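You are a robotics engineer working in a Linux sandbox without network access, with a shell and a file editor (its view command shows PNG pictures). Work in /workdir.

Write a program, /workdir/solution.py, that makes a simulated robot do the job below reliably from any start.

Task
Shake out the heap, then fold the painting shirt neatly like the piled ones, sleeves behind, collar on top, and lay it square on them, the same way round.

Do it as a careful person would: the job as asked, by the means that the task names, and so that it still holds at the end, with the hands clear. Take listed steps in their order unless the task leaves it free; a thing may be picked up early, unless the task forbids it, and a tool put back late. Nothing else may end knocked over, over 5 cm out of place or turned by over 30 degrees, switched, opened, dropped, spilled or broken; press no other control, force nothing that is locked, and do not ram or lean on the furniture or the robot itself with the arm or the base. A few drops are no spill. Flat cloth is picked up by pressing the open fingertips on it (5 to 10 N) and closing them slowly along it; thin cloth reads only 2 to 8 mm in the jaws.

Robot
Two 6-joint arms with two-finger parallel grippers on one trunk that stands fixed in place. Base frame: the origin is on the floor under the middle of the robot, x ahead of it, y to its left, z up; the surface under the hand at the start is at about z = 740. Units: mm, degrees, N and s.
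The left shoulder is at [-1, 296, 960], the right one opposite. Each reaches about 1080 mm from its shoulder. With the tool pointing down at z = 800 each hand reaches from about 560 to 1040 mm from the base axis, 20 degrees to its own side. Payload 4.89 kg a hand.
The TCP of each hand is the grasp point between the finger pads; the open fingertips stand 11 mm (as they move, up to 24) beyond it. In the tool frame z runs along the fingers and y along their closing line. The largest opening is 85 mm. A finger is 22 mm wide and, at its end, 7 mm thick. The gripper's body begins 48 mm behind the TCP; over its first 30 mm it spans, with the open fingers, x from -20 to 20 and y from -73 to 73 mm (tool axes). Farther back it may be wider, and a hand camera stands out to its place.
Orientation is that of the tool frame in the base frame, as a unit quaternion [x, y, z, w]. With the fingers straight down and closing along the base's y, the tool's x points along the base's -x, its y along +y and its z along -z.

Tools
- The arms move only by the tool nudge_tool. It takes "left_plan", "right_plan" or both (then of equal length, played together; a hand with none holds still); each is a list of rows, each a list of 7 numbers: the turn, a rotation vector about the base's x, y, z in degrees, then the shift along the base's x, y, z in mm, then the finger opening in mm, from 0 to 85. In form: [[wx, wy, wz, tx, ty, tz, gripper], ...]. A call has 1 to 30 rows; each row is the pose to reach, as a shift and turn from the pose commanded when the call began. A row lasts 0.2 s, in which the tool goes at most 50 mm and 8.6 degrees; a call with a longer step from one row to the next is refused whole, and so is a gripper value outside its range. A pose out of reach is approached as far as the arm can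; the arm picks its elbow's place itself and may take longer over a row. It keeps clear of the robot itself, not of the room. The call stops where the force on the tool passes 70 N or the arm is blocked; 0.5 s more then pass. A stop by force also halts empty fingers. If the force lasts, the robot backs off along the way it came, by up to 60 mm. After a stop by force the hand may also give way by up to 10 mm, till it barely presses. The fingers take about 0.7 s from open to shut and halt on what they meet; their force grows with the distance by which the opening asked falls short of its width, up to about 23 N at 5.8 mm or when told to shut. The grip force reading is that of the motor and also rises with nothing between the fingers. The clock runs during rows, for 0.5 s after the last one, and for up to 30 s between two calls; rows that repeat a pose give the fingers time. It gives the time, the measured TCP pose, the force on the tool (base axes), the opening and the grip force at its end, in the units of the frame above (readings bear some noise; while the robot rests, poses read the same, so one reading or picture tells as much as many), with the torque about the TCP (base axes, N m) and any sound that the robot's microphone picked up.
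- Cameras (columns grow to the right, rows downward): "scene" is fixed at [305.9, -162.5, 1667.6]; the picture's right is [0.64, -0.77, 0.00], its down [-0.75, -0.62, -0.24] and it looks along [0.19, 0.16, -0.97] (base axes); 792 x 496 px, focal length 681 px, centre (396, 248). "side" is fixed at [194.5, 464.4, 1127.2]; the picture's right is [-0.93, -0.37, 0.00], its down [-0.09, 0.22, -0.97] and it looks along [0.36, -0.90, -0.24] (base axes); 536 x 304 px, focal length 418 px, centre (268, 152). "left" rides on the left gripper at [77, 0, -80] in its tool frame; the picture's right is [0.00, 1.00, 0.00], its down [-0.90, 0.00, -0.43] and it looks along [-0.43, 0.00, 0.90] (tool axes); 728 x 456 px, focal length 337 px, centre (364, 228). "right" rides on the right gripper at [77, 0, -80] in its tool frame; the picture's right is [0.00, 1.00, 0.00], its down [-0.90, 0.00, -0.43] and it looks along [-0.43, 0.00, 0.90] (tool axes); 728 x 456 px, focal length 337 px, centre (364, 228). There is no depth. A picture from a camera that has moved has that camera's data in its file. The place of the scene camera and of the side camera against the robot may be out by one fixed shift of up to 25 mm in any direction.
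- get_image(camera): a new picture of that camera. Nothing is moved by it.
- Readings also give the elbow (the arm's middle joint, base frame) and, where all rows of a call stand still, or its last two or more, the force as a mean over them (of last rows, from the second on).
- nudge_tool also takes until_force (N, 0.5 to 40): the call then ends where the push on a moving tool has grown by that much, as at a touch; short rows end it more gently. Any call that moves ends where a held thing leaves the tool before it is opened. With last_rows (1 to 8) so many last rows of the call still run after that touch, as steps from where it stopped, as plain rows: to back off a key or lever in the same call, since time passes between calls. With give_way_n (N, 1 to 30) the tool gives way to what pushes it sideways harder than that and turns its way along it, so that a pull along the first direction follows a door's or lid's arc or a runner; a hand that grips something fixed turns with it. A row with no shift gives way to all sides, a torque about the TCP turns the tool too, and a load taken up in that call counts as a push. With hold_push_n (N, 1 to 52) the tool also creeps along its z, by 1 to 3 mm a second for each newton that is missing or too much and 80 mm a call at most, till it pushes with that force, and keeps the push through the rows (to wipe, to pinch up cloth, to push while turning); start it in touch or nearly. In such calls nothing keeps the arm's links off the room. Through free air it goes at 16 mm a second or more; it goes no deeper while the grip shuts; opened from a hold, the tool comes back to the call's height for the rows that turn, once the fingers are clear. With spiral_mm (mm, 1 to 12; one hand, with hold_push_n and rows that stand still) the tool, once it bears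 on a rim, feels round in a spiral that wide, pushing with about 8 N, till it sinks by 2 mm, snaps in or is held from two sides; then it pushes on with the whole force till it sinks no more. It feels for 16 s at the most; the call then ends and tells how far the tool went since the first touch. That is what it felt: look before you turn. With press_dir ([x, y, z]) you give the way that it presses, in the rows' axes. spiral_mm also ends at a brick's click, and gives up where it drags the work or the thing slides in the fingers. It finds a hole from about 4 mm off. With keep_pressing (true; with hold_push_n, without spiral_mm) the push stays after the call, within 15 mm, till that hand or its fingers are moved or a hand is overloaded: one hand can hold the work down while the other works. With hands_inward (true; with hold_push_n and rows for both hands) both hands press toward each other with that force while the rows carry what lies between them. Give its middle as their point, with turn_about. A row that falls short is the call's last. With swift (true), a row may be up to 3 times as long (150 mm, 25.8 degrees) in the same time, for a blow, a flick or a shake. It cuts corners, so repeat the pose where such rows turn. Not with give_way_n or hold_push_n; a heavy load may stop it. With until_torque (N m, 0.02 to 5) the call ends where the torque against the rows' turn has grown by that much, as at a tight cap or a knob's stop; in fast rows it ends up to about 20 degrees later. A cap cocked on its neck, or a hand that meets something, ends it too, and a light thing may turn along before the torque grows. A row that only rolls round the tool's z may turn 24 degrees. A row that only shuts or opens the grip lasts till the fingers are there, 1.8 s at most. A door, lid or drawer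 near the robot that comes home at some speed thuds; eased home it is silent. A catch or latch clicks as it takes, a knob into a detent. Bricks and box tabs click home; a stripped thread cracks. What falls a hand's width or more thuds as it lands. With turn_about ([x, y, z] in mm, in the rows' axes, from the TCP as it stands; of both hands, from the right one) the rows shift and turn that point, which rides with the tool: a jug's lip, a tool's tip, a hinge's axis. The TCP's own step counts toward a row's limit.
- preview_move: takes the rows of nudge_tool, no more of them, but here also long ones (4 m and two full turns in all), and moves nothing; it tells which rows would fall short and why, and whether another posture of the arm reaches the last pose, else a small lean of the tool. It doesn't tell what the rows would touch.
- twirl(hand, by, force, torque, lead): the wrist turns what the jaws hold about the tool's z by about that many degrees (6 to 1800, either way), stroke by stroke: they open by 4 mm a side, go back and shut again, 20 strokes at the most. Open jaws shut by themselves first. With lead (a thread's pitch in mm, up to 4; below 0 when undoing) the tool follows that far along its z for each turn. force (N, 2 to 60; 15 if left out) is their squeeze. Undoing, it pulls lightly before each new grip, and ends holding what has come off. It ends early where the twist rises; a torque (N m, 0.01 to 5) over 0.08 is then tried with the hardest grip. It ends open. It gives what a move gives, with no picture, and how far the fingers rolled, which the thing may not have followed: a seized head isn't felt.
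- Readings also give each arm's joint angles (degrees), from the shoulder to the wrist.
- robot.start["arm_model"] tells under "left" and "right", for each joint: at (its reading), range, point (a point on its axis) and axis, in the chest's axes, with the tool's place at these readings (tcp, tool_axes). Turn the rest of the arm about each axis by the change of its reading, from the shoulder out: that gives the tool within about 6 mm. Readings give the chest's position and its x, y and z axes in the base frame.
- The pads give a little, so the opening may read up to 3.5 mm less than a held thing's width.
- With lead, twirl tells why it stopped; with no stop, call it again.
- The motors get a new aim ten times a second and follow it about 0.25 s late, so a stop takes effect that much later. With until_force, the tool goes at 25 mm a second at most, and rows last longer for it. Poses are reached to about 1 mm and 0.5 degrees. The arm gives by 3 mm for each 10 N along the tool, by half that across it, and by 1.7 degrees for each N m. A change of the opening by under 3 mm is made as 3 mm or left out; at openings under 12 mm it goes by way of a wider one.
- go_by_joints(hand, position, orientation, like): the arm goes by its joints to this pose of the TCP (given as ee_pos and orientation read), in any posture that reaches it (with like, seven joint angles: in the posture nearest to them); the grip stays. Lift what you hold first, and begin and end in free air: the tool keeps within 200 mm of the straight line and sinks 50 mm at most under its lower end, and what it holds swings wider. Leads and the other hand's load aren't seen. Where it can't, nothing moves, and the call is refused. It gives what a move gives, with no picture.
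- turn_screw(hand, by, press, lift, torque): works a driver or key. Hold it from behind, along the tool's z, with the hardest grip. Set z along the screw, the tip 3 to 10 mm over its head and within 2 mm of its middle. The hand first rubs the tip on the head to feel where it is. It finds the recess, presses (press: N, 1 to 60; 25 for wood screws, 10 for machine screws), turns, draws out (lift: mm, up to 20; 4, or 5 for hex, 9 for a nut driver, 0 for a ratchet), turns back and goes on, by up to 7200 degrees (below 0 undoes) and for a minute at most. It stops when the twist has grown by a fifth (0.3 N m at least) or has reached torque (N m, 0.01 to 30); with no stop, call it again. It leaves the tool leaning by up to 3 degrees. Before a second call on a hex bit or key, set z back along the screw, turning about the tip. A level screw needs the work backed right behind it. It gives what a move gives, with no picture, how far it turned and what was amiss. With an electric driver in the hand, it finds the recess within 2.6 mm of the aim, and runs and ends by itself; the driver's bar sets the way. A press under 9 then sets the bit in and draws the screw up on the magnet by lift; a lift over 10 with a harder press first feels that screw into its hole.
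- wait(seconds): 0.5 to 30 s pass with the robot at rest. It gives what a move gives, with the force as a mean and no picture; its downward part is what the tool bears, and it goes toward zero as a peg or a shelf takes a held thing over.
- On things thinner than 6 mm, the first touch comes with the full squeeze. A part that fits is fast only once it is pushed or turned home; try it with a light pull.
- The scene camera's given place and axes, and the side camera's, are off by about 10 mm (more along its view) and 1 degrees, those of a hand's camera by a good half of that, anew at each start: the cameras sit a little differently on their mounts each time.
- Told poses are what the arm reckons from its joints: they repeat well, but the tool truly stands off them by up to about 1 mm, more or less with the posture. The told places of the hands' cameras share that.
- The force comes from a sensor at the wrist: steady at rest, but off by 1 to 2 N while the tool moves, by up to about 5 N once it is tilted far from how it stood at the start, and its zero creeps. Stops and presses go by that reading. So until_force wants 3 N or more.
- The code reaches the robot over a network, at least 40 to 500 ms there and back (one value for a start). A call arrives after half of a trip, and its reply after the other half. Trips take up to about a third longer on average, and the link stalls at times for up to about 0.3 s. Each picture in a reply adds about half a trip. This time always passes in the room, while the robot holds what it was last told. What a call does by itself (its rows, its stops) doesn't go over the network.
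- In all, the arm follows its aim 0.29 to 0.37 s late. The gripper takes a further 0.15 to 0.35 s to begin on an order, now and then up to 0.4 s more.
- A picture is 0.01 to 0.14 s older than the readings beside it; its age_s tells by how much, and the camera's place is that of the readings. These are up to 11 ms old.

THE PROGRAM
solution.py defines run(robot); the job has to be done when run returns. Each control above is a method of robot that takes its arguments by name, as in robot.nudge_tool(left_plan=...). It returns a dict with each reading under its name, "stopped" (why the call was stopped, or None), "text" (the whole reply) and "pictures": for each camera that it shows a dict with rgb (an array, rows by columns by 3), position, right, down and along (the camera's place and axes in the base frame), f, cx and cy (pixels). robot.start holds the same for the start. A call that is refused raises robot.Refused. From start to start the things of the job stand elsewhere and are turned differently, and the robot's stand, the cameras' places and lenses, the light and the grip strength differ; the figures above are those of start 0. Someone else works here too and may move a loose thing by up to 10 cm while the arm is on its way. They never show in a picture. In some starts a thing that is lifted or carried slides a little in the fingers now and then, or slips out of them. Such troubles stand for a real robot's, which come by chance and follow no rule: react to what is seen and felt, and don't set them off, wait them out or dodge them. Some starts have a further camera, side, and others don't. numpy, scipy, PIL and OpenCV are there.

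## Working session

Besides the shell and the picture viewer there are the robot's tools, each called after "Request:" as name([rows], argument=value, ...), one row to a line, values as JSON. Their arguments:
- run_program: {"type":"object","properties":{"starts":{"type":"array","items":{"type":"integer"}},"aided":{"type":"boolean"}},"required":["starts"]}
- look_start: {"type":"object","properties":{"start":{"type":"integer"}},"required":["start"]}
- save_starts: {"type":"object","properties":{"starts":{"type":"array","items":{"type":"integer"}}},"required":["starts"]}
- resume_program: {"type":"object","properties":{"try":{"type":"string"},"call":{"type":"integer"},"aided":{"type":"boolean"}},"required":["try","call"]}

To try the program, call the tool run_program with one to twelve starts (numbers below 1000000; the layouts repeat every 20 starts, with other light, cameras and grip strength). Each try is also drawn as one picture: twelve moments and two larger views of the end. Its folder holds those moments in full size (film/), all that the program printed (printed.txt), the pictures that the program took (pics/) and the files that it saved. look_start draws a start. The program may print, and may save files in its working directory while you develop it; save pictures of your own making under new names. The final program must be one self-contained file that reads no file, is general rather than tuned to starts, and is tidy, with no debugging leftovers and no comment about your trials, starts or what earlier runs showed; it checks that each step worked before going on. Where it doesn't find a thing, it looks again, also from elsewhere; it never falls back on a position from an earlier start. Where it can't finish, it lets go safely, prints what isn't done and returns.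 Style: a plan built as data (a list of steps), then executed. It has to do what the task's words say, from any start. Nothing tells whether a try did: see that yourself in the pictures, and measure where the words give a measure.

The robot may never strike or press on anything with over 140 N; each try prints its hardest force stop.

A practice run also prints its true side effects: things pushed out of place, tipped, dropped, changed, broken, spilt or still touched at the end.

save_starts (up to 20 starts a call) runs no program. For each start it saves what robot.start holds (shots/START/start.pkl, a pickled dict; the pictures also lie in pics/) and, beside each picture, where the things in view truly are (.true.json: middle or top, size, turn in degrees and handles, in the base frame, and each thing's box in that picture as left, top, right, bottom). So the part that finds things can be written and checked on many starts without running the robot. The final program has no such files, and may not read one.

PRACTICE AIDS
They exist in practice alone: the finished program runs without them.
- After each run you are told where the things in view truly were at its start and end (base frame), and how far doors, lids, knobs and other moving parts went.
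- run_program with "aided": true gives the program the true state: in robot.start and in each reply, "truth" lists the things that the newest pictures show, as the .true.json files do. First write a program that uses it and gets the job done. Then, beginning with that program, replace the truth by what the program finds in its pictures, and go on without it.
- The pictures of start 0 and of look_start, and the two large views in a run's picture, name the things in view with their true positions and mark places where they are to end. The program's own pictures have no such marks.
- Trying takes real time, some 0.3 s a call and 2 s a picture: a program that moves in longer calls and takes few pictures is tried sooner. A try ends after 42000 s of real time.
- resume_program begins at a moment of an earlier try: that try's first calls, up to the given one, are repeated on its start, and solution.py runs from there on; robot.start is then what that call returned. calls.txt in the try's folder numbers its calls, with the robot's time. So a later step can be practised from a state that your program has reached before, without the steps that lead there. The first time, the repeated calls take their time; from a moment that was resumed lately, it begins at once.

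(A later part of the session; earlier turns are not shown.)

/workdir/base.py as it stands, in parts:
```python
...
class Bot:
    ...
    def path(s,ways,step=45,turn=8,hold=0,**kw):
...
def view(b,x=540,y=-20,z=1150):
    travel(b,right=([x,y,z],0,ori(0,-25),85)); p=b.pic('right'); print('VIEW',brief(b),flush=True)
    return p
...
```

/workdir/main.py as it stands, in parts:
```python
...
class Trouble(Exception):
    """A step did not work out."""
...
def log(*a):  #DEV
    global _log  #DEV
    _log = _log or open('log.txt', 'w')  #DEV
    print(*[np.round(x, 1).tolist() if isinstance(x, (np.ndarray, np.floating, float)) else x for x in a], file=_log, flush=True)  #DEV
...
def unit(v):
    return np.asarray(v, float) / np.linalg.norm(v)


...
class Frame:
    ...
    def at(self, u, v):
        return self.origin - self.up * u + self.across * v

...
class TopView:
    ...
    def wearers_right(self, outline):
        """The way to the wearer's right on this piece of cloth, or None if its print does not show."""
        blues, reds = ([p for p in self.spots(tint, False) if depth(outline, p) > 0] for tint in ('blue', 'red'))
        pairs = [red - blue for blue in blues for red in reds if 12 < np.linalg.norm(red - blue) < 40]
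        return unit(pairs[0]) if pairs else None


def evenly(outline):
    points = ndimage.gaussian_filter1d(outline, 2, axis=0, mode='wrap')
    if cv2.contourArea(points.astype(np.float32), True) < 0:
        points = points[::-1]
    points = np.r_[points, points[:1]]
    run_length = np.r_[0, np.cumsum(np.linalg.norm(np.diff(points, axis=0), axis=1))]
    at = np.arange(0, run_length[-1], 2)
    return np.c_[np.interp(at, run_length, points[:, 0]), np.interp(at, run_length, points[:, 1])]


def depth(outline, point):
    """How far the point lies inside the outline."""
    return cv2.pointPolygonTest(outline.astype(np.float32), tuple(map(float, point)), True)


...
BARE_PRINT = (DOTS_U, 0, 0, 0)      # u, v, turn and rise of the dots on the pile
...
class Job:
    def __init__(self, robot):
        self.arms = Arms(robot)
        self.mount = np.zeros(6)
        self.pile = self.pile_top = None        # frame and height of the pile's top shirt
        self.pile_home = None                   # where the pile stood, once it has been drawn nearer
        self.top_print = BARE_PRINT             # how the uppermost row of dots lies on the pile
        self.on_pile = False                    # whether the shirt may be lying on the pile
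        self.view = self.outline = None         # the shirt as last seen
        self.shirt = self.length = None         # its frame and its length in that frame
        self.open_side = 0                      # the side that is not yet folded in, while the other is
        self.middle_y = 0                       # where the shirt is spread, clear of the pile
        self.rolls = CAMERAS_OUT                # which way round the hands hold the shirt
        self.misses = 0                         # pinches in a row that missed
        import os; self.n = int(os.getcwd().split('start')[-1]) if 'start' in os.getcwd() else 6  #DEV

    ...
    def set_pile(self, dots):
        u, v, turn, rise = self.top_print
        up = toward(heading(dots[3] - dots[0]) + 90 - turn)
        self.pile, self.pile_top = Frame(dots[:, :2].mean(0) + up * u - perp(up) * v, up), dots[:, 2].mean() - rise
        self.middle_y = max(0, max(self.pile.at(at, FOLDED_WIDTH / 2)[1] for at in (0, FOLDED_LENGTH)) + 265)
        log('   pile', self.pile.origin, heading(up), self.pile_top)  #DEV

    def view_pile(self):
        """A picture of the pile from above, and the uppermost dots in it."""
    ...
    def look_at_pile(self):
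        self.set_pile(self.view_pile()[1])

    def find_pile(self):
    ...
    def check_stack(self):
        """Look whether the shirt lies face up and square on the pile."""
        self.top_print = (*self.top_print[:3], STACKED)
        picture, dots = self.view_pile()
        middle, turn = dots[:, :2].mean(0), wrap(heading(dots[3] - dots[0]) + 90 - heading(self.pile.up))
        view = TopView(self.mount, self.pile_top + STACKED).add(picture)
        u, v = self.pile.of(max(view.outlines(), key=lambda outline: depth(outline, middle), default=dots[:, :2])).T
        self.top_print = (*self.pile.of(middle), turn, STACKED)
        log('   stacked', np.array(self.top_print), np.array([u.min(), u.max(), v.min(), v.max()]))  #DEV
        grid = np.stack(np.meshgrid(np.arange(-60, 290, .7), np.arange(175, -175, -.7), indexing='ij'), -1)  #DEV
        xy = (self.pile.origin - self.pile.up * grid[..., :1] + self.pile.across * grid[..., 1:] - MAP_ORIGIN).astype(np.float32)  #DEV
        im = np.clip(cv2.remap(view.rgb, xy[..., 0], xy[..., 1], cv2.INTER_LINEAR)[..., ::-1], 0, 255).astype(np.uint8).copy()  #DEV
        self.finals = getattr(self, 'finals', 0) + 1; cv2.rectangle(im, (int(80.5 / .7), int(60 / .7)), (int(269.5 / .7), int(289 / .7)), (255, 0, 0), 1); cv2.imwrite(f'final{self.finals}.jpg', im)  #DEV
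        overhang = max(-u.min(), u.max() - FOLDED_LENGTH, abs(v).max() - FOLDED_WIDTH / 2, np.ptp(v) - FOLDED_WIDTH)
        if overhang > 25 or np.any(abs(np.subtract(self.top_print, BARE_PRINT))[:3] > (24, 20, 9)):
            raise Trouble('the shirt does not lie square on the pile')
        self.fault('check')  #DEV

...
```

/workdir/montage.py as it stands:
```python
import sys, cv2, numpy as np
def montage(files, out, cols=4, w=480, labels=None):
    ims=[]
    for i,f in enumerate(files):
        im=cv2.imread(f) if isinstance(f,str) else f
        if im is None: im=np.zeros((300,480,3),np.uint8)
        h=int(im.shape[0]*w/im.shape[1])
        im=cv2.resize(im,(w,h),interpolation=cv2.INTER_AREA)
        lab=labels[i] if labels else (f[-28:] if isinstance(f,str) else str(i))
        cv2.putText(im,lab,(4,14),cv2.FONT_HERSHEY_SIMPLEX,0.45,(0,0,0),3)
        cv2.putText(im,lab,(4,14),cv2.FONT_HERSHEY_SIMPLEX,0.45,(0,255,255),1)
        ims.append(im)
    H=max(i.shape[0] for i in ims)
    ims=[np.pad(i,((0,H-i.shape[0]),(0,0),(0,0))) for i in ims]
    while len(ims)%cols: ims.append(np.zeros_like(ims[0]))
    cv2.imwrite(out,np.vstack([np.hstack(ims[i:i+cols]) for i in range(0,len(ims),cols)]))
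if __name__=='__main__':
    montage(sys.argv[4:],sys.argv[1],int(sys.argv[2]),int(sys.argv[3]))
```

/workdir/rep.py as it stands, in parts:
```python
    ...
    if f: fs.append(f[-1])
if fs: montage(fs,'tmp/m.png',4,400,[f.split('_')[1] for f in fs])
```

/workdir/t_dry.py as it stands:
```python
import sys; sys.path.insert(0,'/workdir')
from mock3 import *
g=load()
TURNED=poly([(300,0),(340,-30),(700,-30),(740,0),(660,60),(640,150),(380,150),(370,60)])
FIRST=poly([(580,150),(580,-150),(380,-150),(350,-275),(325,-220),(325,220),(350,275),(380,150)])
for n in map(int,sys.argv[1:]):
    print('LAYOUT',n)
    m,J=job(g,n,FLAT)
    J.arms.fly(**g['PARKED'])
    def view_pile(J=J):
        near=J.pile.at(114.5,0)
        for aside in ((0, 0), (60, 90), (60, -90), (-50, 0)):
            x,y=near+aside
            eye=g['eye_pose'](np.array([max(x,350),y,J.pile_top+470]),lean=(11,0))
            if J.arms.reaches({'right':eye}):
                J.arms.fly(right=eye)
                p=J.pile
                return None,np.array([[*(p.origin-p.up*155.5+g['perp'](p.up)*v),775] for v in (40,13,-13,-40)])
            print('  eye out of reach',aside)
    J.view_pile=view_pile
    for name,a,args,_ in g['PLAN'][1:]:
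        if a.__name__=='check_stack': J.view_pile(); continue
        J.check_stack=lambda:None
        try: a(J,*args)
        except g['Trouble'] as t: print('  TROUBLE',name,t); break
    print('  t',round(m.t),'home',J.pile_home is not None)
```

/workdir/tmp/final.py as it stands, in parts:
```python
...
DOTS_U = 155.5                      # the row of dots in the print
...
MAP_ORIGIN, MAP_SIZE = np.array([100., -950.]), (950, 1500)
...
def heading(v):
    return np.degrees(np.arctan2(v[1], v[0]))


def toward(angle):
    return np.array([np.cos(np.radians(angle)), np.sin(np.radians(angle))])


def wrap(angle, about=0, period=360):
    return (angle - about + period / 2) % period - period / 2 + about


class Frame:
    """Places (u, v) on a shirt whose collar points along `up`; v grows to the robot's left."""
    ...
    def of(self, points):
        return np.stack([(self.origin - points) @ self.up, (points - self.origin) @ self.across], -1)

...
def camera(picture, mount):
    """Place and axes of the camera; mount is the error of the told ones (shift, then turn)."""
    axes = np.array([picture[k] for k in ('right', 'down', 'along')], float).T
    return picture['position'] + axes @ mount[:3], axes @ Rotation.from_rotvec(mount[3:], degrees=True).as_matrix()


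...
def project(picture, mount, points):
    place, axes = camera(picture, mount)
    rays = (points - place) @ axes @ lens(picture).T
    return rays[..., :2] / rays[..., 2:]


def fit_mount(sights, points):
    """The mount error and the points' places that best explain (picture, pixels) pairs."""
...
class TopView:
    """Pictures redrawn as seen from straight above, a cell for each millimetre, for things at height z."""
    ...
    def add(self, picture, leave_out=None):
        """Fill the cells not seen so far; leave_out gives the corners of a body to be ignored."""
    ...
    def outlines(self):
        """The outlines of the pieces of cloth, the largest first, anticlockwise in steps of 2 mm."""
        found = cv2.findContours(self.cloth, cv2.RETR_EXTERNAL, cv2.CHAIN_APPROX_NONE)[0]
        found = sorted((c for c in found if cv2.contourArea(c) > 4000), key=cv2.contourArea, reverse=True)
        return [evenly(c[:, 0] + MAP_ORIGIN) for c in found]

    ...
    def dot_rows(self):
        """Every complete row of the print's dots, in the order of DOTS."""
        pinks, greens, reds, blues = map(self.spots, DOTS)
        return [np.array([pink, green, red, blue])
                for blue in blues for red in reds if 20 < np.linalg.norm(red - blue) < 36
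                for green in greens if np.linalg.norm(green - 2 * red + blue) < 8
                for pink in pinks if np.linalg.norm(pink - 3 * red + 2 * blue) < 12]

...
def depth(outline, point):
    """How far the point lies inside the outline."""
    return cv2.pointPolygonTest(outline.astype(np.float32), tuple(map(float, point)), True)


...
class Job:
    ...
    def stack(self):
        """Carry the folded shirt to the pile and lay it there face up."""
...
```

Request:
run_program(starts=[1000,1021,1042,1063,1084,1105,1126,1147,1168,1189,1210,1231])

```text
start 1000: the program ran to its end; ended at 383 s after 218 calls; force stops 0; side effects: none; picture: runs/032_start1000/film.png
truly, at the start (base frame, mm): yellow painting shirt middle [467.0, -179.0, 772.0], its own corners (two of the hem, then the upper outer ends) [[546.0, -174.0, 741.0], [474.0, -183.0, 741.0], [418.0, -81.0, 741.0], [522.0, -256.0, 741.0]], the middle of its top edge [383.0, -157.0, 745.0], 20% lying open; folded painting shirt middle [446.0, -648.0, 771.0], turned -104.0 degrees; folded painting shirt middle [456.0, -648.0, 750.0], turned -107.0 degrees
truly, at the end (base frame, mm): yellow painting shirt middle [426.0, -632.0, 795.0], its own corners (two of the hem, then the upper outer ends) [[528.0, -587.0, 794.0], [491.0, -700.0, 790.0], [420.0, -684.0, 798.0], [445.0, -580.0, 796.0]], the middle of its top edge [532.0, -662.0, 783.0], 28% lying open; folded painting shirt middle [454.0, -645.0, 750.0], turned -107.0 degrees

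start 1021: the program ran to its end; ended at 306 s after 176 calls; force stops 0; side effects: none; picture: runs/032_start1021/film.png
truly, at the start (base frame, mm): yellow painting shirt middle [417.0, -129.0, 772.0], its own corners (two of the hem, then the upper outer ends) [[496.0, -124.0, 741.0], [424.0, -133.0, 741.0], [368.0, -31.0, 741.0], [472.0, -206.0, 741.0]], the middle of its top edge [333.0, -107.0, 745.0], 20% lying open; folded painting shirt middle [409.0, -575.0, 771.0], turned -74.0 degrees; folded painting shirt middle [419.0, -563.0, 750.0], turned -77.0 degrees
truly, at the end (base frame, mm): yellow painting shirt middle [391.0, -577.0, 794.0], its own corners (two of the hem, then the upper outer ends) [[471.0, -495.0, 790.0], [497.0, -608.0, 794.0], [405.0, -613.0, 800.0], [390.0, -533.0, 789.0]], the middle of its top edge [492.0, -548.0, 785.0], 28% lying open; folded painting shirt middle [407.0, -573.0, 771.0], turned -76.0 degrees; folded painting shirt middle [416.0, -564.0, 750.0], turned -77.0 degrees

start 1042: the program ran to its end; ended at 266 s after 152 calls; force stops 0; side effects: none; picture: runs/032_start1042/film.png
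truly, at the start (base frame, mm): yellow painting shirt middle [417.0, -129.0, 772.0], its own corners (two of the hem, then the upper outer ends) [[496.0, -124.0, 741.0], [424.0, -133.0, 741.0], [368.0, -31.0, 741.0], [472.0, -206.0, 741.0]], the middle of its top edge [333.0, -107.0, 745.0], 20% lying open; folded painting shirt middle [403.0, -513.0, 771.0], turned -56.0 degrees; folded painting shirt middle [408.0, -508.0, 750.0], turned -59.0 degrees
truly, at the end (base frame, mm): yellow painting shirt middle [380.0, -525.0, 794.0], its own corners (two of the hem, then the upper outer ends) [[431.0, -438.0, 790.0], [478.0, -506.0, 790.0], [427.0, -566.0, 790.0], [372.0, -524.0, 793.0]], the middle of its top edge [475.0, -462.0, 789.0], 29% lying open; folded painting shirt middle [406.0, -511.0, 771.0], turned -56.0 degrees; folded painting shirt middle [410.0, -506.0, 750.0], turned -59.0 degrees

start 1063: the program ran to its end; ended at 424 s after 204 calls; force stops 0; side effects: none; picture: runs/032_start1063/film.png
truly, at the start (base frame, mm): yellow painting shirt middle [417.0, -129.0, 772.0], its own corners (two of the hem, then the upper outer ends) [[496.0, -124.0, 741.0], [424.0, -133.0, 741.0], [368.0, -31.0, 741.0], [472.0, -206.0, 741.0]], the middle of its top edge [333.0, -107.0, 745.0], 20% lying open; folded painting shirt middle [382.0, -560.0, 771.0], turned -75.0 degrees; folded painting shirt middle [392.0, -548.0, 750.0], turned -78.0 degrees
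truly, at the end (base frame, mm): yellow painting shirt middle [365.0, -568.0, 794.0], its own corners (two of the hem, then the upper outer ends) [[447.0, -486.0, 790.0], [470.0, -588.0, 794.0], [398.0, -611.0, 791.0], [366.0, -514.0, 791.0]], the middle of its top edge [463.0, -531.0, 787.0], 27% lying open; folded painting shirt middle [386.0, -561.0, 771.0], turned -76.0 degrees; folded painting shirt middle [396.0, -551.0, 750.0], turned -77.0 degrees

start 1084: the program ran to its end; ended at 253 s after 153 calls; force stops 0; side effects: none; picture: runs/032_start1084/film.png
truly, at the start (base frame, mm): yellow painting shirt middle [417.0, -129.0, 772.0], its own corners (two of the hem, then the upper outer ends) [[496.0, -125.0, 741.0], [424.0, -133.0, 741.0], [368.0, -31.0, 741.0], [472.0, -206.0, 741.0]], the middle of its top edge [333.0, -107.0, 745.0], 20% lying open; folded painting shirt middle [355.0, -460.0, 771.0], turned -85.0 degrees; folded painting shirt middle [367.0, -452.0, 750.0], turned -87.0 degrees
truly, at the end (base frame, mm): yellow painting shirt middle [337.0, -458.0, 795.0], its own corners (two of the hem, then the upper outer ends) [[433.0, -397.0, 794.0], [442.0, -487.0, 802.0], [333.0, -487.0, 787.0], [314.0, -418.0, 791.0]], the middle of its top edge [444.0, -445.0, 796.0], 28% lying open; folded painting shirt middle [358.0, -460.0, 771.0], turned -84.0 degrees; folded painting shirt middle [370.0, -452.0, 750.0], turned -87.0 degrees

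start 1105: the program ran to its end; ended at 251 s after 153 calls; force stops 0; side effects: none; picture: runs/032_start1105/film.png
truly, at the start (base frame, mm): yellow painting shirt middle [473.0, -211.0, 772.0], its own corners (two of the hem, then the upper outer ends) [[394.0, -215.0, 741.0], [466.0, -207.0, 741.0], [523.0, -309.0, 741.0], [418.0, -134.0, 741.0]], the middle of its top edge [557.0, -233.0, 745.0], 20% lying open; folded painting shirt middle [466.0, -688.0, 771.0], turned -114.0 degrees; folded painting shirt middle [475.0, -684.0, 750.0], turned -117.0 degrees
truly, at the end (base frame, mm): yellow painting shirt middle [469.0, -679.0, 795.0], its own corners (two of the hem, then the upper outer ends) [[573.0, -648.0, 788.0], [518.0, -768.0, 792.0], [468.0, -741.0, 792.0], [506.0, -631.0, 798.0]], the middle of its top edge [571.0, -716.0, 783.0], 29% lying open; folded painting shirt middle [481.0, -684.0, 771.0], turned -110.0 degrees; folded painting shirt middle [489.0, -684.0, 750.0], turned -112.0 degrees

start 1126: the program ran to its end; ended at 300 s after 176 calls; force stops 0; side effects: none; picture: runs/032_start1126/film.png
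truly, at the start (base frame, mm): yellow painting shirt middle [417.0, -129.0, 772.0], its own corners (two of the hem, then the upper outer ends) [[496.0, -124.0, 741.0], [424.0, -133.0, 741.0], [368.0, -31.0, 741.0], [472.0, -206.0, 741.0]], the middle of its top edge [333.0, -107.0, 745.0], 20% lying open; folded painting shirt middle [372.0, -481.0, 771.0], turned -102.0 degrees; folded painting shirt middle [382.0, -483.0, 750.0], turned -104.0 degrees
truly, at the end (base frame, mm): yellow painting shirt middle [357.0, -468.0, 795.0], its own corners (two of the hem, then the upper outer ends) [[458.0, -459.0, 791.0], [457.0, -518.0, 790.0], [351.0, -510.0, 798.0], [355.0, -423.0, 790.0]], the middle of its top edge [460.0, -486.0, 788.0], 27% lying open; folded painting shirt middle [373.0, -478.0, 771.0], turned -98.0 degrees; folded painting shirt middle [382.0, -484.0, 750.0], turned -100.0 degrees

start 1147: the program ran to its end; ended at 221 s after 122 calls; force stops 0; side effects: none; picture: runs/032_start1147/film.png
truly, at the start (base frame, mm): yellow painting shirt middle [423.0, -111.0, 772.0], its own corners (two of the hem, then the upper outer ends) [[344.0, -115.0, 741.0], [416.0, -107.0, 741.0], [472.0, -209.0, 741.0], [368.0, -34.0, 741.0]], the middle of its top edge [507.0, -133.0, 745.0], 20% lying open; folded painting shirt middle [356.0, -473.0, 771.0], turned -92.0 degrees; folded painting shirt middle [366.0, -472.0, 750.0], turned -95.0 degrees
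truly, at the end (base frame, mm): yellow painting shirt middle [342.0, -474.0, 793.0], its own corners (two of the hem, then the upper outer ends) [[441.0, -422.0, 792.0], [438.0, -514.0, 794.0], [347.0, -507.0, 788.0], [363.0, -428.0, 791.0]], the middle of its top edge [448.0, -475.0, 788.0], 28% lying open; folded painting shirt middle [361.0, -473.0, 771.0], turned -92.0 degrees; folded painting shirt middle [371.0, -472.0, 750.0], turned -95.0 degrees

start 1168: the program ran to its end; ended at 307 s after 153 calls; force stops 0; side effects: none; picture: runs/032_start1168/film.png
truly, at the start (base frame, mm): yellow painting shirt middle [417.0, -129.0, 772.0], its own corners (two of the hem, then the upper outer ends) [[496.0, -124.0, 741.0], [424.0, -133.0, 741.0], [368.0, -31.0, 741.0], [472.0, -206.0, 741.0]], the middle of its top edge [333.0, -107.0, 745.0], 20% lying open; folded painting shirt middle [394.0, -504.0, 771.0], turned -80.0 degrees; folded painting shirt middle [405.0, -492.0, 750.0], turned -83.0 degrees
truly, at the end (base frame, mm): yellow painting shirt middle [385.0, -501.0, 795.0], its own corners (two of the hem, then the upper outer ends) [[469.0, -437.0, 796.0], [469.0, -532.0, 793.0], [407.0, -543.0, 798.0], [381.0, -452.0, 791.0]], the middle of its top edge [492.0, -488.0, 785.0], 28% lying open; folded painting shirt middle [396.0, -504.0, 771.0], turned -80.0 degrees; folded painting shirt middle [407.0, -492.0, 750.0], turned -83.0 degrees

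start 1189: the program ran to its end; ended at 260 s after 151 calls; force stops 0; side effects: none; picture: runs/032_start1189/film.png
truly, at the start (base frame, mm): yellow painting shirt middle [417.0, -129.0, 772.0], its own corners (two of the hem, then the upper outer ends) [[496.0, -124.0, 741.0], [424.0, -133.0, 741.0], [368.0, -31.0, 741.0], [472.0, -206.0, 741.0]], the middle of its top edge [333.0, -107.0, 745.0], 20% lying open; folded painting shirt middle [329.0, -493.0, 771.0], turned -82.0 degrees; folded painting shirt middle [341.0, -483.0, 750.0], turned -85.0 degrees
truly, at the end (base frame, mm): yellow painting shirt middle [324.0, -486.0, 795.0], its own corners (two of the hem, then the upper outer ends) [[422.0, -437.0, 805.0], [428.0, -523.0, 801.0], [323.0, -526.0, 796.0], [312.0, -446.0, 790.0]], the middle of its top edge [393.0, -483.0, 809.0], 27% lying open; folded painting shirt middle [331.0, -493.0, 771.0], turned -82.0 degrees; folded painting shirt middle [342.0, -483.0, 750.0], turned -85.0 degrees

start 1210: the program ran to its end; ended at 230 s after 147 calls; force stops 0; side effects: none; picture: runs/032_start1210/film.png
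truly, at the start (base frame, mm): yellow painting shirt middle [423.0, -111.0, 772.0], its own corners (two of the hem, then the upper outer ends) [[344.0, -115.0, 741.0], [416.0, -107.0, 741.0], [472.0, -209.0, 741.0], [368.0, -34.0, 741.0]], the middle of its top edge [507.0, -133.0, 745.0], 20% lying open; washing tub middle [840.0, -30.0, 1405.0], turned -90.0 degrees; folded painting shirt middle [385.0, -490.0, 771.0], turned -105.0 degrees; folded painting shirt middle [394.0, -490.0, 750.0], turned -108.0 degrees
truly, at the end (base frame, mm): yellow painting shirt middle [378.0, -479.0, 794.0], its own corners (two of the hem, then the upper outer ends) [[491.0, -472.0, 794.0], [470.0, -540.0, 793.0], [358.0, -536.0, 792.0], [373.0, -453.0, 794.0]], the middle of its top edge [475.0, -504.0, 788.0], 28% lying open; folded painting shirt middle [387.0, -488.0, 771.0], turned -101.0 degrees; folded painting shirt middle [396.0, -493.0, 750.0], turned -103.0 degrees

start 1231: the program ran to its end; ended at 264 s after 151 calls; force stops 0; side effects: none; picture: runs/032_start1231/film.png
truly, at the start (base frame, mm): yellow painting shirt middle [423.0, -111.0, 772.0], its own corners (two of the hem, then the upper outer ends) [[344.0, -115.0, 741.0], [416.0, -107.0, 741.0], [472.0, -209.0, 741.0], [368.0, -34.0, 741.0]], the middle of its top edge [507.0, -133.0, 745.0], 20% lying open; folded painting shirt middle [405.0, -538.0, 771.0], turned -121.0 degrees; folded painting shirt middle [414.0, -535.0, 750.0], turned -123.0 degrees
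truly, at the end (base frame, mm): yellow painting shirt middle [405.0, -532.0, 794.0], its own corners (two of the hem, then the upper outer ends) [[501.0, -538.0, 799.0], [471.0, -602.0, 791.0], [388.0, -594.0, 791.0], [407.0, -501.0, 786.0]], the middle of its top edge [491.0, -576.0, 790.0], 28% lying open; folded painting shirt middle [417.0, -538.0, 771.0], turned -117.0 degrees; folded painting shirt middle [424.0, -535.0, 750.0], turned -119.0 degrees
```

```bash
cd /workdir && cat > judge.py <<'EOF'
import sys,glob,json,cv2,numpy as np,os
from multiprocessing import Pool
from montage import montage
g={}; exec(open('tmp/final.py').read(),g); globals().update({k:v for k,v in g.items() if not k.startswith('__')})
def load(f):
    p=json.load(open(f[:-3]+'json')); p['rgb']=cv2.imread(f)[...,::-1]; return p
def one(d):
    fs=sorted(glob.glob(d+'/pics/*_right.png'),key=lambda f:int(os.path.basename(f).split('_')[0]))[1:]
    m0=np.zeros(6); sights=[]; first=None
    for f in fs[:8]:
        p=load(f)
        if p['position'][2]>1260: continue
        rows=TopView(m0,777).add(p).dot_rows()
        if rows:
            dots=np.c_[min(rows,key=lambda r:r[0,1]),[777]*4]; first=dots if first is None else first
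            sights.append((p,project(p,m0,dots)))
    mount,dots,err=fit_mount(sights,first); top=dots[:,2].mean()
    views=[f for f in fs[8:] if abs(json.load(open(f[:-3]+'json'))['position'][2]-top-470)<8]
    num=[int(os.path.basename(f).split('_')[0]) for f in views]
    allnum=[int(os.path.basename(f).split('_')[0]) for f in fs]
    lastlook=max(n for n in allnum if n not in num)
    views=[v for v,n in zip(views,num) if n>lastlook] if sum(n>lastlook for n in num)>1 else views[-2:]
    def row(f,z):
        r=TopView(mount,z).add(load(f)).dot_rows(); return min(r,key=lambda r:r[0,1]) if r else None
    allv=[f for f in fs[8:] if int(os.path.basename(f).split('_')[0]) in num]
    # bare pile pictures have the rigid print, whose letters sit at the same place relative to the dots
    def patch(f,z,fr,mm=.7):
        v=TopView(mount,z).add(load(f))
        grid=np.stack(np.meshgrid(np.arange(-60,290,mm),np.arange(175,-175,-mm),indexing='ij'),-1)
        xy=(fr.origin-fr.up*grid[...,:1]+fr.across*grid[...,1:]-MAP_ORIGIN).astype(np.float32)
        return v,cv2.remap(v.rgb,xy[...,0],xy[...,1],cv2.INTER_LINEAR)
    def frame(r):
        up=toward(heading(r[3]-r[0])+90); return Frame(r.mean(0)+up*DOTS_U,up)
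    ref=patch(allv[0],top,frame(row(allv[0],top)))[1][100:400,130:370]
    bare=[row(f,top) is not None and np.abs(patch(f,top,frame(row(f,top)))[1][100:400,130:370]-ref).mean()<6 for f in allv]
    k=max(i for i,b in enumerate(bare) if b)
    if k==len(allv)-1: return d+' no stack',None
    fr=frame(row(allv[k],top)); k+=1
    while row(allv[k],top+22) is None and k<len(allv)-1: k+=1
    r=row(allv[k],top+22); v,im=patch(allv[k],top+22,fr)
    U,V=fr.of(max(v.outlines(),key=lambda o:depth(o,r.mean(0)))).T
    im=np.clip(im[...,::-1],0,255).astype(np.uint8).copy()
    cv2.rectangle(im,(int(80.5/.7),int(60/.7)),(int(269.5/.7),int(289/.7)),(255,0,0),1)
    out='tmp/j'+d.split('start')[1]+'.png'; cv2.imwrite(out,im[40:-40,40:-40])
    du,dv=fr.of(r.mean(0))
    return f"{d[5:]} dots {du-DOTS_U:+.0f} {dv:+.0f} turn {wrap(heading(r[3]-r[0])+90-heading(fr.up)):+.1f} u {U.min():.0f}..{U.max():.0f} v {V.min():.0f}..{V.max():.0f} size {np.ptp(U):.0f}x{np.ptp(V):.0f} printed: {open(d+'/printed.txt').read().strip()[:80]!r}",out
if __name__=='__main__':
    ds=sorted(glob.glob(f'runs/{sys.argv[1]}_*'))
    with Pool(2) as p: R=p.map(one,ds)
    for s,_ in R: print(s)
    montage([f for _,f in R if f],'tmp/m.png',4,420,[f[5:-4] for _,f in R if f])
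EOF
python3 judge.py 032
```

```text
032_start1000 dots +41 +164 turn +30.8 u 49..282 v 68..295 size 233x227 printed: ''
032_start1021 dots -0 -3 turn +0.6 u 8..227 v -97..100 size 219x197 printed: ''
032_start1042 dots +9 +1 turn +2.1 u 8..239 v -97..102 size 231x199 printed: ''
032_start1063 dots +3 -8 turn +5.0 u 6..230 v -106..96 size 224x201 printed: ''
032_start1084 dots +7 -3 turn +4.2 u 8..232 v -94..97 size 223x191 printed: ''
032_start1105 dots -8 -2 turn +0.8 u 8..223 v -101..98 size 216x198 printed: ''
032_start1126 dots +7 +4 turn +0.7 u 10..229 v -86..97 size 218x183 printed: ''
032_start1147 dots +2 -8 turn +3.8 u 6..228 v -102..95 size 222x198 printed: ''
032_start1168 dots -8 -3 turn -0.9 u 3..222 v -93..101 size 219x195 printed: ''
032_start1189 dots -5 +6 turn -5.2 u 8..218 v -92..100 size 210x192 printed: ''
032_start1210 dots +2 +11 turn -5.1 u 9..220 v -93..102 size 211x195 printed: ''
032_start1231 dots +0 +0 turn +4.1 u 10..227 v -99..101 size 217x200 printed: ''
```

View /workdir/tmp/m.png

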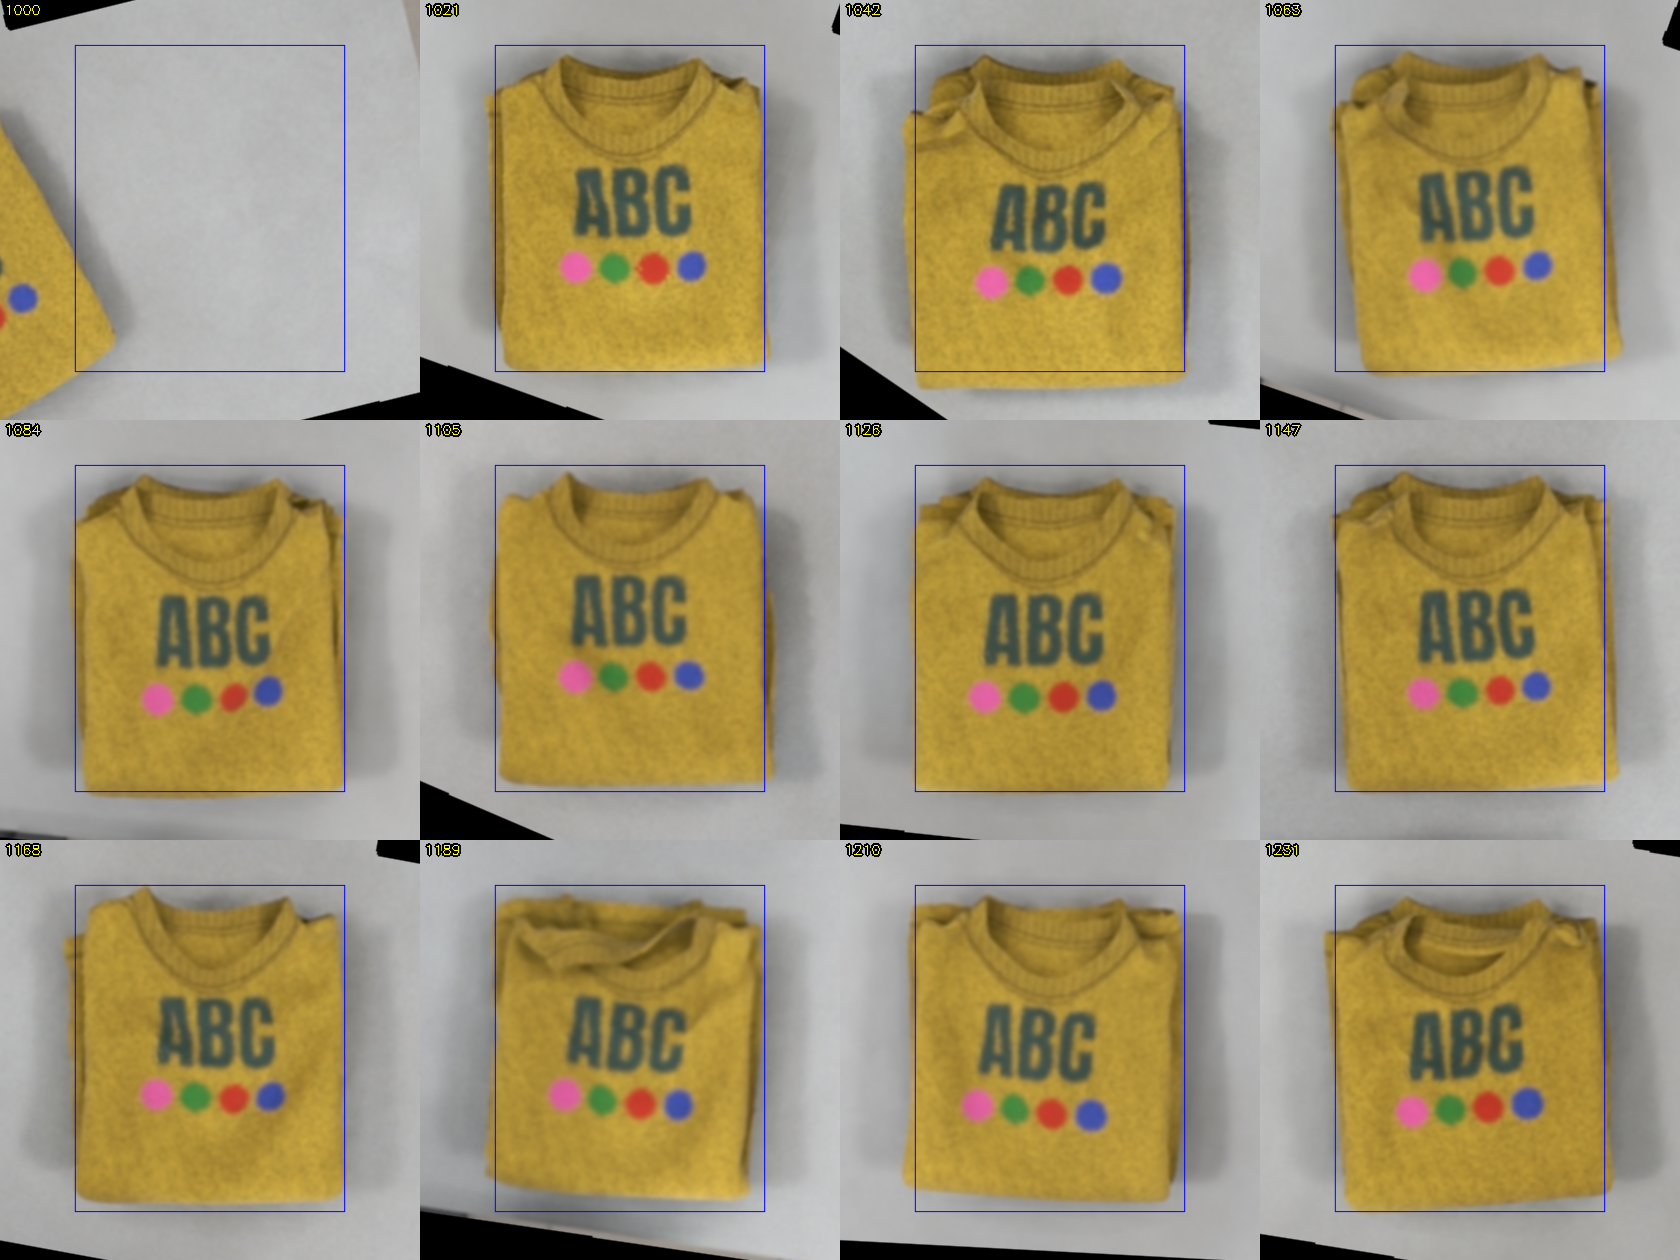

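```bash
cd /workdir && mkdir -p keep && for d in runs/032_*; do mkdir -p keep/$(basename $d)/pics; cp $d/pics/*_right.* keep/$(basename $d)/pics/; cp $d/calls.txt $d/printed.txt keep/$(basename $d)/; done; python3 - <<'EOF'
s=open('judge.py').read()
a=s.index("    ref=patch("); b=s.index("    if k==len(allv)-1")
s=s[:a]+'''    calls=[l.split() for l in open(d+'/calls.txt') if l[0].isdigit()]
    times=dict(zip(fs,[float(c[1]) for c in calls if c[3]=='get_image']))
    no=lambda f:int(os.path.basename(f).split('_')[0])
    idx=dict(zip(fs,[i for i,c in enumerate(calls) if c[3]=='get_image']))
    moves=lambda a,b:sum(c[3]=='nudge_tool' for c in calls[idx[a]:idx[b]])
    k=max([i for i in range(len(allv)-1) if moves(allv[i],allv[i+1])>=10],default=len(allv)-1)
    cv2.imwrite('tmp/b'+d.split('start')[1]+'.png',np.clip(patch(allv[k],top,frame(row(allv[k],top)))[1][...,::-1],0,255).astype(np.uint8))
'''+s[b:]
s=s.replace("    cv2.rectangle(im,","    cv2.imwrite('tmp/s'+d.split('start')[1]+'.png',im)\n    cv2.rectangle(im,")
open('judge.py','w').write(s)
EOF
python3 judge.py 032 | head -1; python3 - <<'EOF'
import glob,cv2,numpy as np
from judge import *
fs=sorted(glob.glob('runs/032_start1189/pics/*_right.png'))
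out=[]
for f in fs[-10:-2]:
    p=load(f)
    if p['position'][0]>340: continue
    v=TopView(np.zeros(6),747).add(p)
    im=np.clip(v.rgb[780:1120,140:480,::-1],0,255).astype(np.uint8).transpose(1,0,2)[::-1,::-1]
    n='tmp/q'+f.split('/')[-1]; cv2.imwrite(n,im); out.append(n)
out=out[-4:]+['tmp/j1000.png','tmp/b1189.png','tmp/s1189.png','tmp/s1231.png']
montage(out,'tmp/m.png',4,420,out)
EOF
```

```text
032_start1000 dots +2 -4 turn +2.5 u 12..237 v -95..100 size 225x195 printed: ''
```

View /workdir/tmp/m.png

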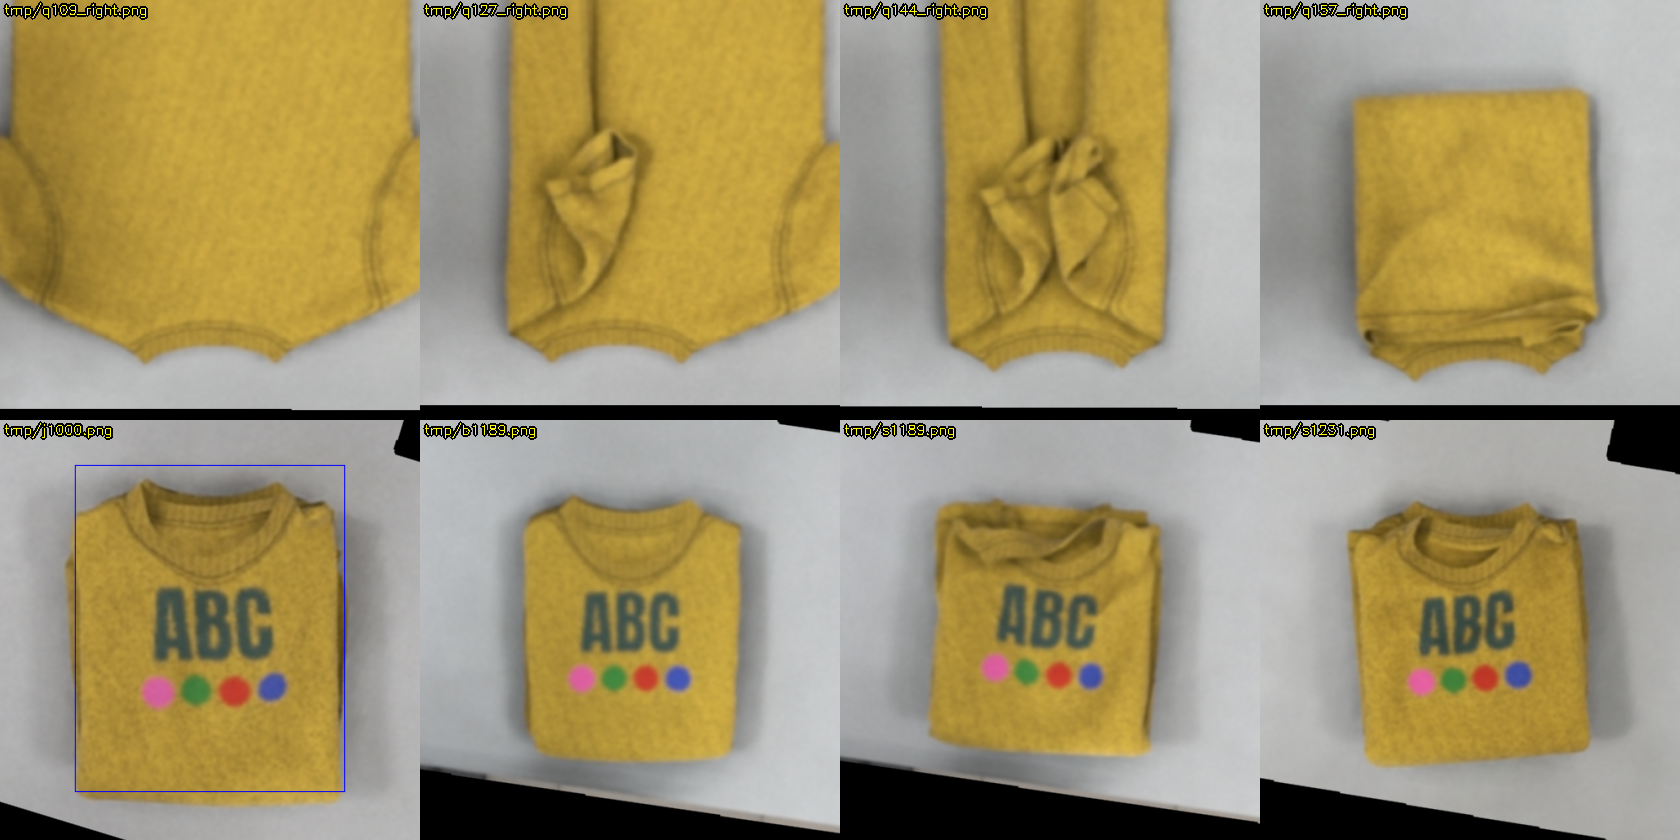

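```bash
cd /workdir && cat > t_collar.py <<'EOF'
import glob,cv2,numpy as np,re
def mm(f,blue=False):
    im=cv2.imread(f); return cv2.resize(im,None,fx=.7,fy=.7,interpolation=cv2.INTER_AREA)[...,2].astype(np.float32)  # row=u+60, col=175-v
def seams(r,kind):
    r=np.log(r+5)
    if kind==0: return np.clip(cv2.GaussianBlur(r,(0,0),4)-cv2.GaussianBlur(r,(0,0),1.5),-.03,.03)
    if kind==1: return np.clip(cv2.GaussianBlur(r,(0,0),6)-cv2.GaussianBlur(r,(0,0),2.5),-.02,.02)
    if kind==2: return np.clip(cv2.GaussianBlur(r,(0,0),3)-cv2.GaussianBlur(r,(0,0),1),-.04,.04)
items=[(f[5:-4],f,f.replace('/s','/b')) for f in sorted(glob.glob('tmp/s1*.png'))]
B=[i[2] for i in items]
items+=[(f[5:16],f,B[k%12]) for k,f in enumerate(sorted(glob.glob('runs/029*/final1.jpg')+glob.glob('runs/03[01]*/final1.jpg')))]
res={}
for name,s,b in items:
    S,Bb=mm(s),mm(b); row=[]
    for kind in range(3):
        a,t=seams(S,kind),seams(Bb,kind)
        for u0 in (40,52):
            sc=[]
            for v0,v1 in ((-55,0),(0,55),(-50,50)):
                T=t[60+u0:60+82,175+v0:175+v1]; A=a[60+u0-14:60+82+14,175+v0-14:175+v1+14]
                sc.append(cv2.matchTemplate(A,T,cv2.TM_CCOEFF_NORMED).max())
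            row+=[min(sc[:2]),sc[2]]
    res[name]=row
bad=np.array(res.pop('1189')); G=np.array(list(res.values())); N=list(res)
np.set_printoptions(precision=2,linewidth=200)
print('bad ',bad); print('min ',G.min(0)); print('2nd ',np.sort(G,0)[1]); print('4th ',np.sort(G,0)[3]); print('med ',np.median(G,0)); print([N[i] for i in G.argmin(0)])
EOF
python3 t_collar.py
```

```text
bad  [0.28 0.36 0.43 0.51 0.17 0.28 0.42 0.47 0.28 0.35 0.39 0.48]
min  [0.45 0.56 0.62 0.65 0.46 0.53 0.64 0.68 0.43 0.47 0.58 0.56]
2nd  [0.5  0.57 0.63 0.67 0.48 0.55 0.66 0.68 0.44 0.5  0.58 0.59]
4th  [0.52 0.58 0.68 0.67 0.53 0.59 0.69 0.71 0.49 0.52 0.6  0.6 ]
med  [0.69 0.71 0.79 0.8  0.71 0.72 0.82 0.83 0.62 0.64 0.74 0.73]
['031_start96', '031_start96', '030_start43', '031_start96', '031_start96', '029_start42', '031_start96', '029_start42', '031_start96', '1231', '031_start96', '1231']
```

```bash
cd /workdir && cp main.py main_v7.py && python3 - <<'EOF'
s=open('main.py').read()
def rep(a,b,n=1):
    global s
    assert s.count(a)==n,(a,s.count(a))
    s=s.replace(a,b)
rep('''        return unit(pairs[0]) if pairs else None

''','''        return unit(pairs[0]) if pairs else None

    def collar(self, frame):
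        """The dark lines round the collar of a folded shirt, a cell for each millimetre of u and v."""
        shade = np.log(self.rgb[..., 0] + 5)
        lines = np.clip(cv2.GaussianBlur(shade, (0, 0), 6) - cv2.GaussianBlur(shade, (0, 0), 2.5), -.02, .02)
        cells = frame.at(*np.mgrid[26:96, -69:69][..., None]) - MAP_ORIGIN
        return cv2.remap(lines, cells.astype(np.float32), None, cv2.INTER_LINEAR)


def likeness(collar, model, play=14):
    """How well the worse half of a collar matches the model's, up to 1, if it may be shifted by `play`."""
    middle = collar.shape[1] // 2
    return min(cv2.matchTemplate(collar[:, half], model[:, half][play:-play, play:-play], cv2.TM_CCOEFF_NORMED).max()
               for half in (slice(middle + play), slice(middle - play, None)))

''')
rep('''        self.top_print = BARE_PRINT             #''','''        self.pile_collar = None                 # how the collar of the pile's top shirt looks
        self.top_print = BARE_PRINT             #''')
rep('''        self.set_pile(self.view_pile()[1])
''','''        picture, dots = self.view_pile()
        self.set_pile(dots)
        self.pile_collar = TopView(self.mount, self.pile_top).add(picture).collar(self.pile)
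''')
rep('"""Look whether the shirt lies face up and square on the pile."""','"""Look whether the shirt lies face up and square on the pile, with its collar showing."""')
rep('''        if overhang > 25 or np.any(abs(np.subtract(self.top_print, BARE_PRINT))[:3] > (24, 20, 9)):
            raise Trouble('the shirt does not lie square on the pile')
''','''        if overhang > 21 or np.any(abs(np.subtract(self.top_print, BARE_PRINT))[:3] > (20, 18, 8)):
            raise Trouble('the shirt does not lie square on the pile')
        log('   collar', likeness(view.collar(self.pile), self.pile_collar) * 100)  #DEV
        if likeness(view.collar(self.pile), self.pile_collar) < .36:
            raise Trouble('the collar does not lie flat')
''')
open('main.py','w').write(s)
s=open('judge.py').read()
s=s.replace("    fr=frame(row(allv[k],top)); k+=1\n","    fr=frame(row(allv[k],top)); kb=k; k+=1\n")
s=s.replace("    du,dv=fr.of(r.mean(0))\n","""    du,dv=fr.of(r.mean(0))
    class A:
        pics=[load(allv[kb]),load(allv[k])]
        def reaches(s,w): return True
        def fly(s,**k): pass
        def picture(s): return s.pics.pop(0)
    J=Job.__new__(Job); J.arms=A(); J.mount=mount; J.pile=fr; J.pile_top=top; J.top_print=BARE_PRINT
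    J.look_at_pile(); verdict=f'collar {likeness(v.collar(J.pile),J.pile_collar):.2f}'
    try: J.check_stack()
    except Trouble as t: verdict+=' '+str(t)
""").replace(" printed: {open"," {verdict} printed: {open")
open('judge.py','w').write(s)
EOF
grep -v '#DEV' main.py > tmp/final.py; awk 'length>120{print FNR": "length}' tmp/final.py; python3 judge.py 032
```

```text
032_start1000 dots +2 -4 turn +2.5 u 12..237 v -95..100 size 225x195 collar 0.68 printed: ''
032_start1021 dots -0 -3 turn +0.6 u 8..227 v -97..100 size 219x197 collar 0.73 printed: ''
032_start1042 dots +9 +1 turn +2.1 u 8..239 v -97..102 size 231x199 collar 0.66 printed: ''
032_start1063 dots +3 -8 turn +5.0 u 6..230 v -106..96 size 224x201 collar 0.52 printed: ''
032_start1084 dots +7 -3 turn +4.2 u 8..232 v -94..97 size 223x191 collar 0.73 printed: ''
032_start1105 dots -8 -2 turn +0.8 u 8..223 v -101..98 size 216x198 collar 0.66 printed: ''
032_start1126 dots +7 +4 turn +0.7 u 10..229 v -86..97 size 218x183 collar 0.71 printed: ''
032_start1147 dots +2 -8 turn +3.8 u 6..228 v -102..95 size 222x198 collar 0.71 printed: ''
032_start1168 dots -8 -3 turn -0.9 u 3..222 v -93..101 size 219x195 collar 0.75 printed: ''
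032_start1189 dots -5 +6 turn -5.2 u 8..218 v -92..100 size 210x192 collar 0.19 the collar does not lie flat printed: ''
032_start1210 dots +2 +11 turn -5.1 u 9..220 v -93..102 size 211x195 collar 0.64 printed: ''
032_start1231 dots +0 +0 turn +4.1 u 10..227 v -99..101 size 217x200 collar 0.66 printed: ''
```

```bash
cd /workdir && cp tmp/final.py solution.py && python3 t_dry.py 16 && md5sum solution.py
```

```text
LAYOUT 16Traceback (most recent call last):
  File "/workdir/t_dry.py", line 24, in <module>
    try: a(J,*args)
         ~^^^^^^^^^
  File "solution.py", line 959, in bring_pile_in_reach
    posture, _ = arms.first_in_reach(choices, lambda how: with_release(self.laying_ways(held, self.pile, *how)))
    ^^^^^^^^^^^^^^^^^^^
  File "solution.py", line 622, in look_at_pile
    sights.append((picture, project(picture, self.mount, seen)))
           ^^^^^^^^^^^^^^^^^^^^^^^^^^^^^^^^^^^^^^^^^^^^^^^
  File "solution.py", line 368, in add
    new = (cv2.erode(redraw(past_fingers.astype(np.float32)), disc(3)) > .99) & ~self.seen
                  ^^^^^^^^^^^^^^^^^^^^^^^^^^^
  File "solution.py", line 330, in camera
    pixels = [(project(picture, v[:6], v[6:].reshape(-1, 3)) - seen).ravel() for picture, seen in sights]
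                 ^^^^^^^^^^
TypeError: 'NoneType' object is not subscriptable
```

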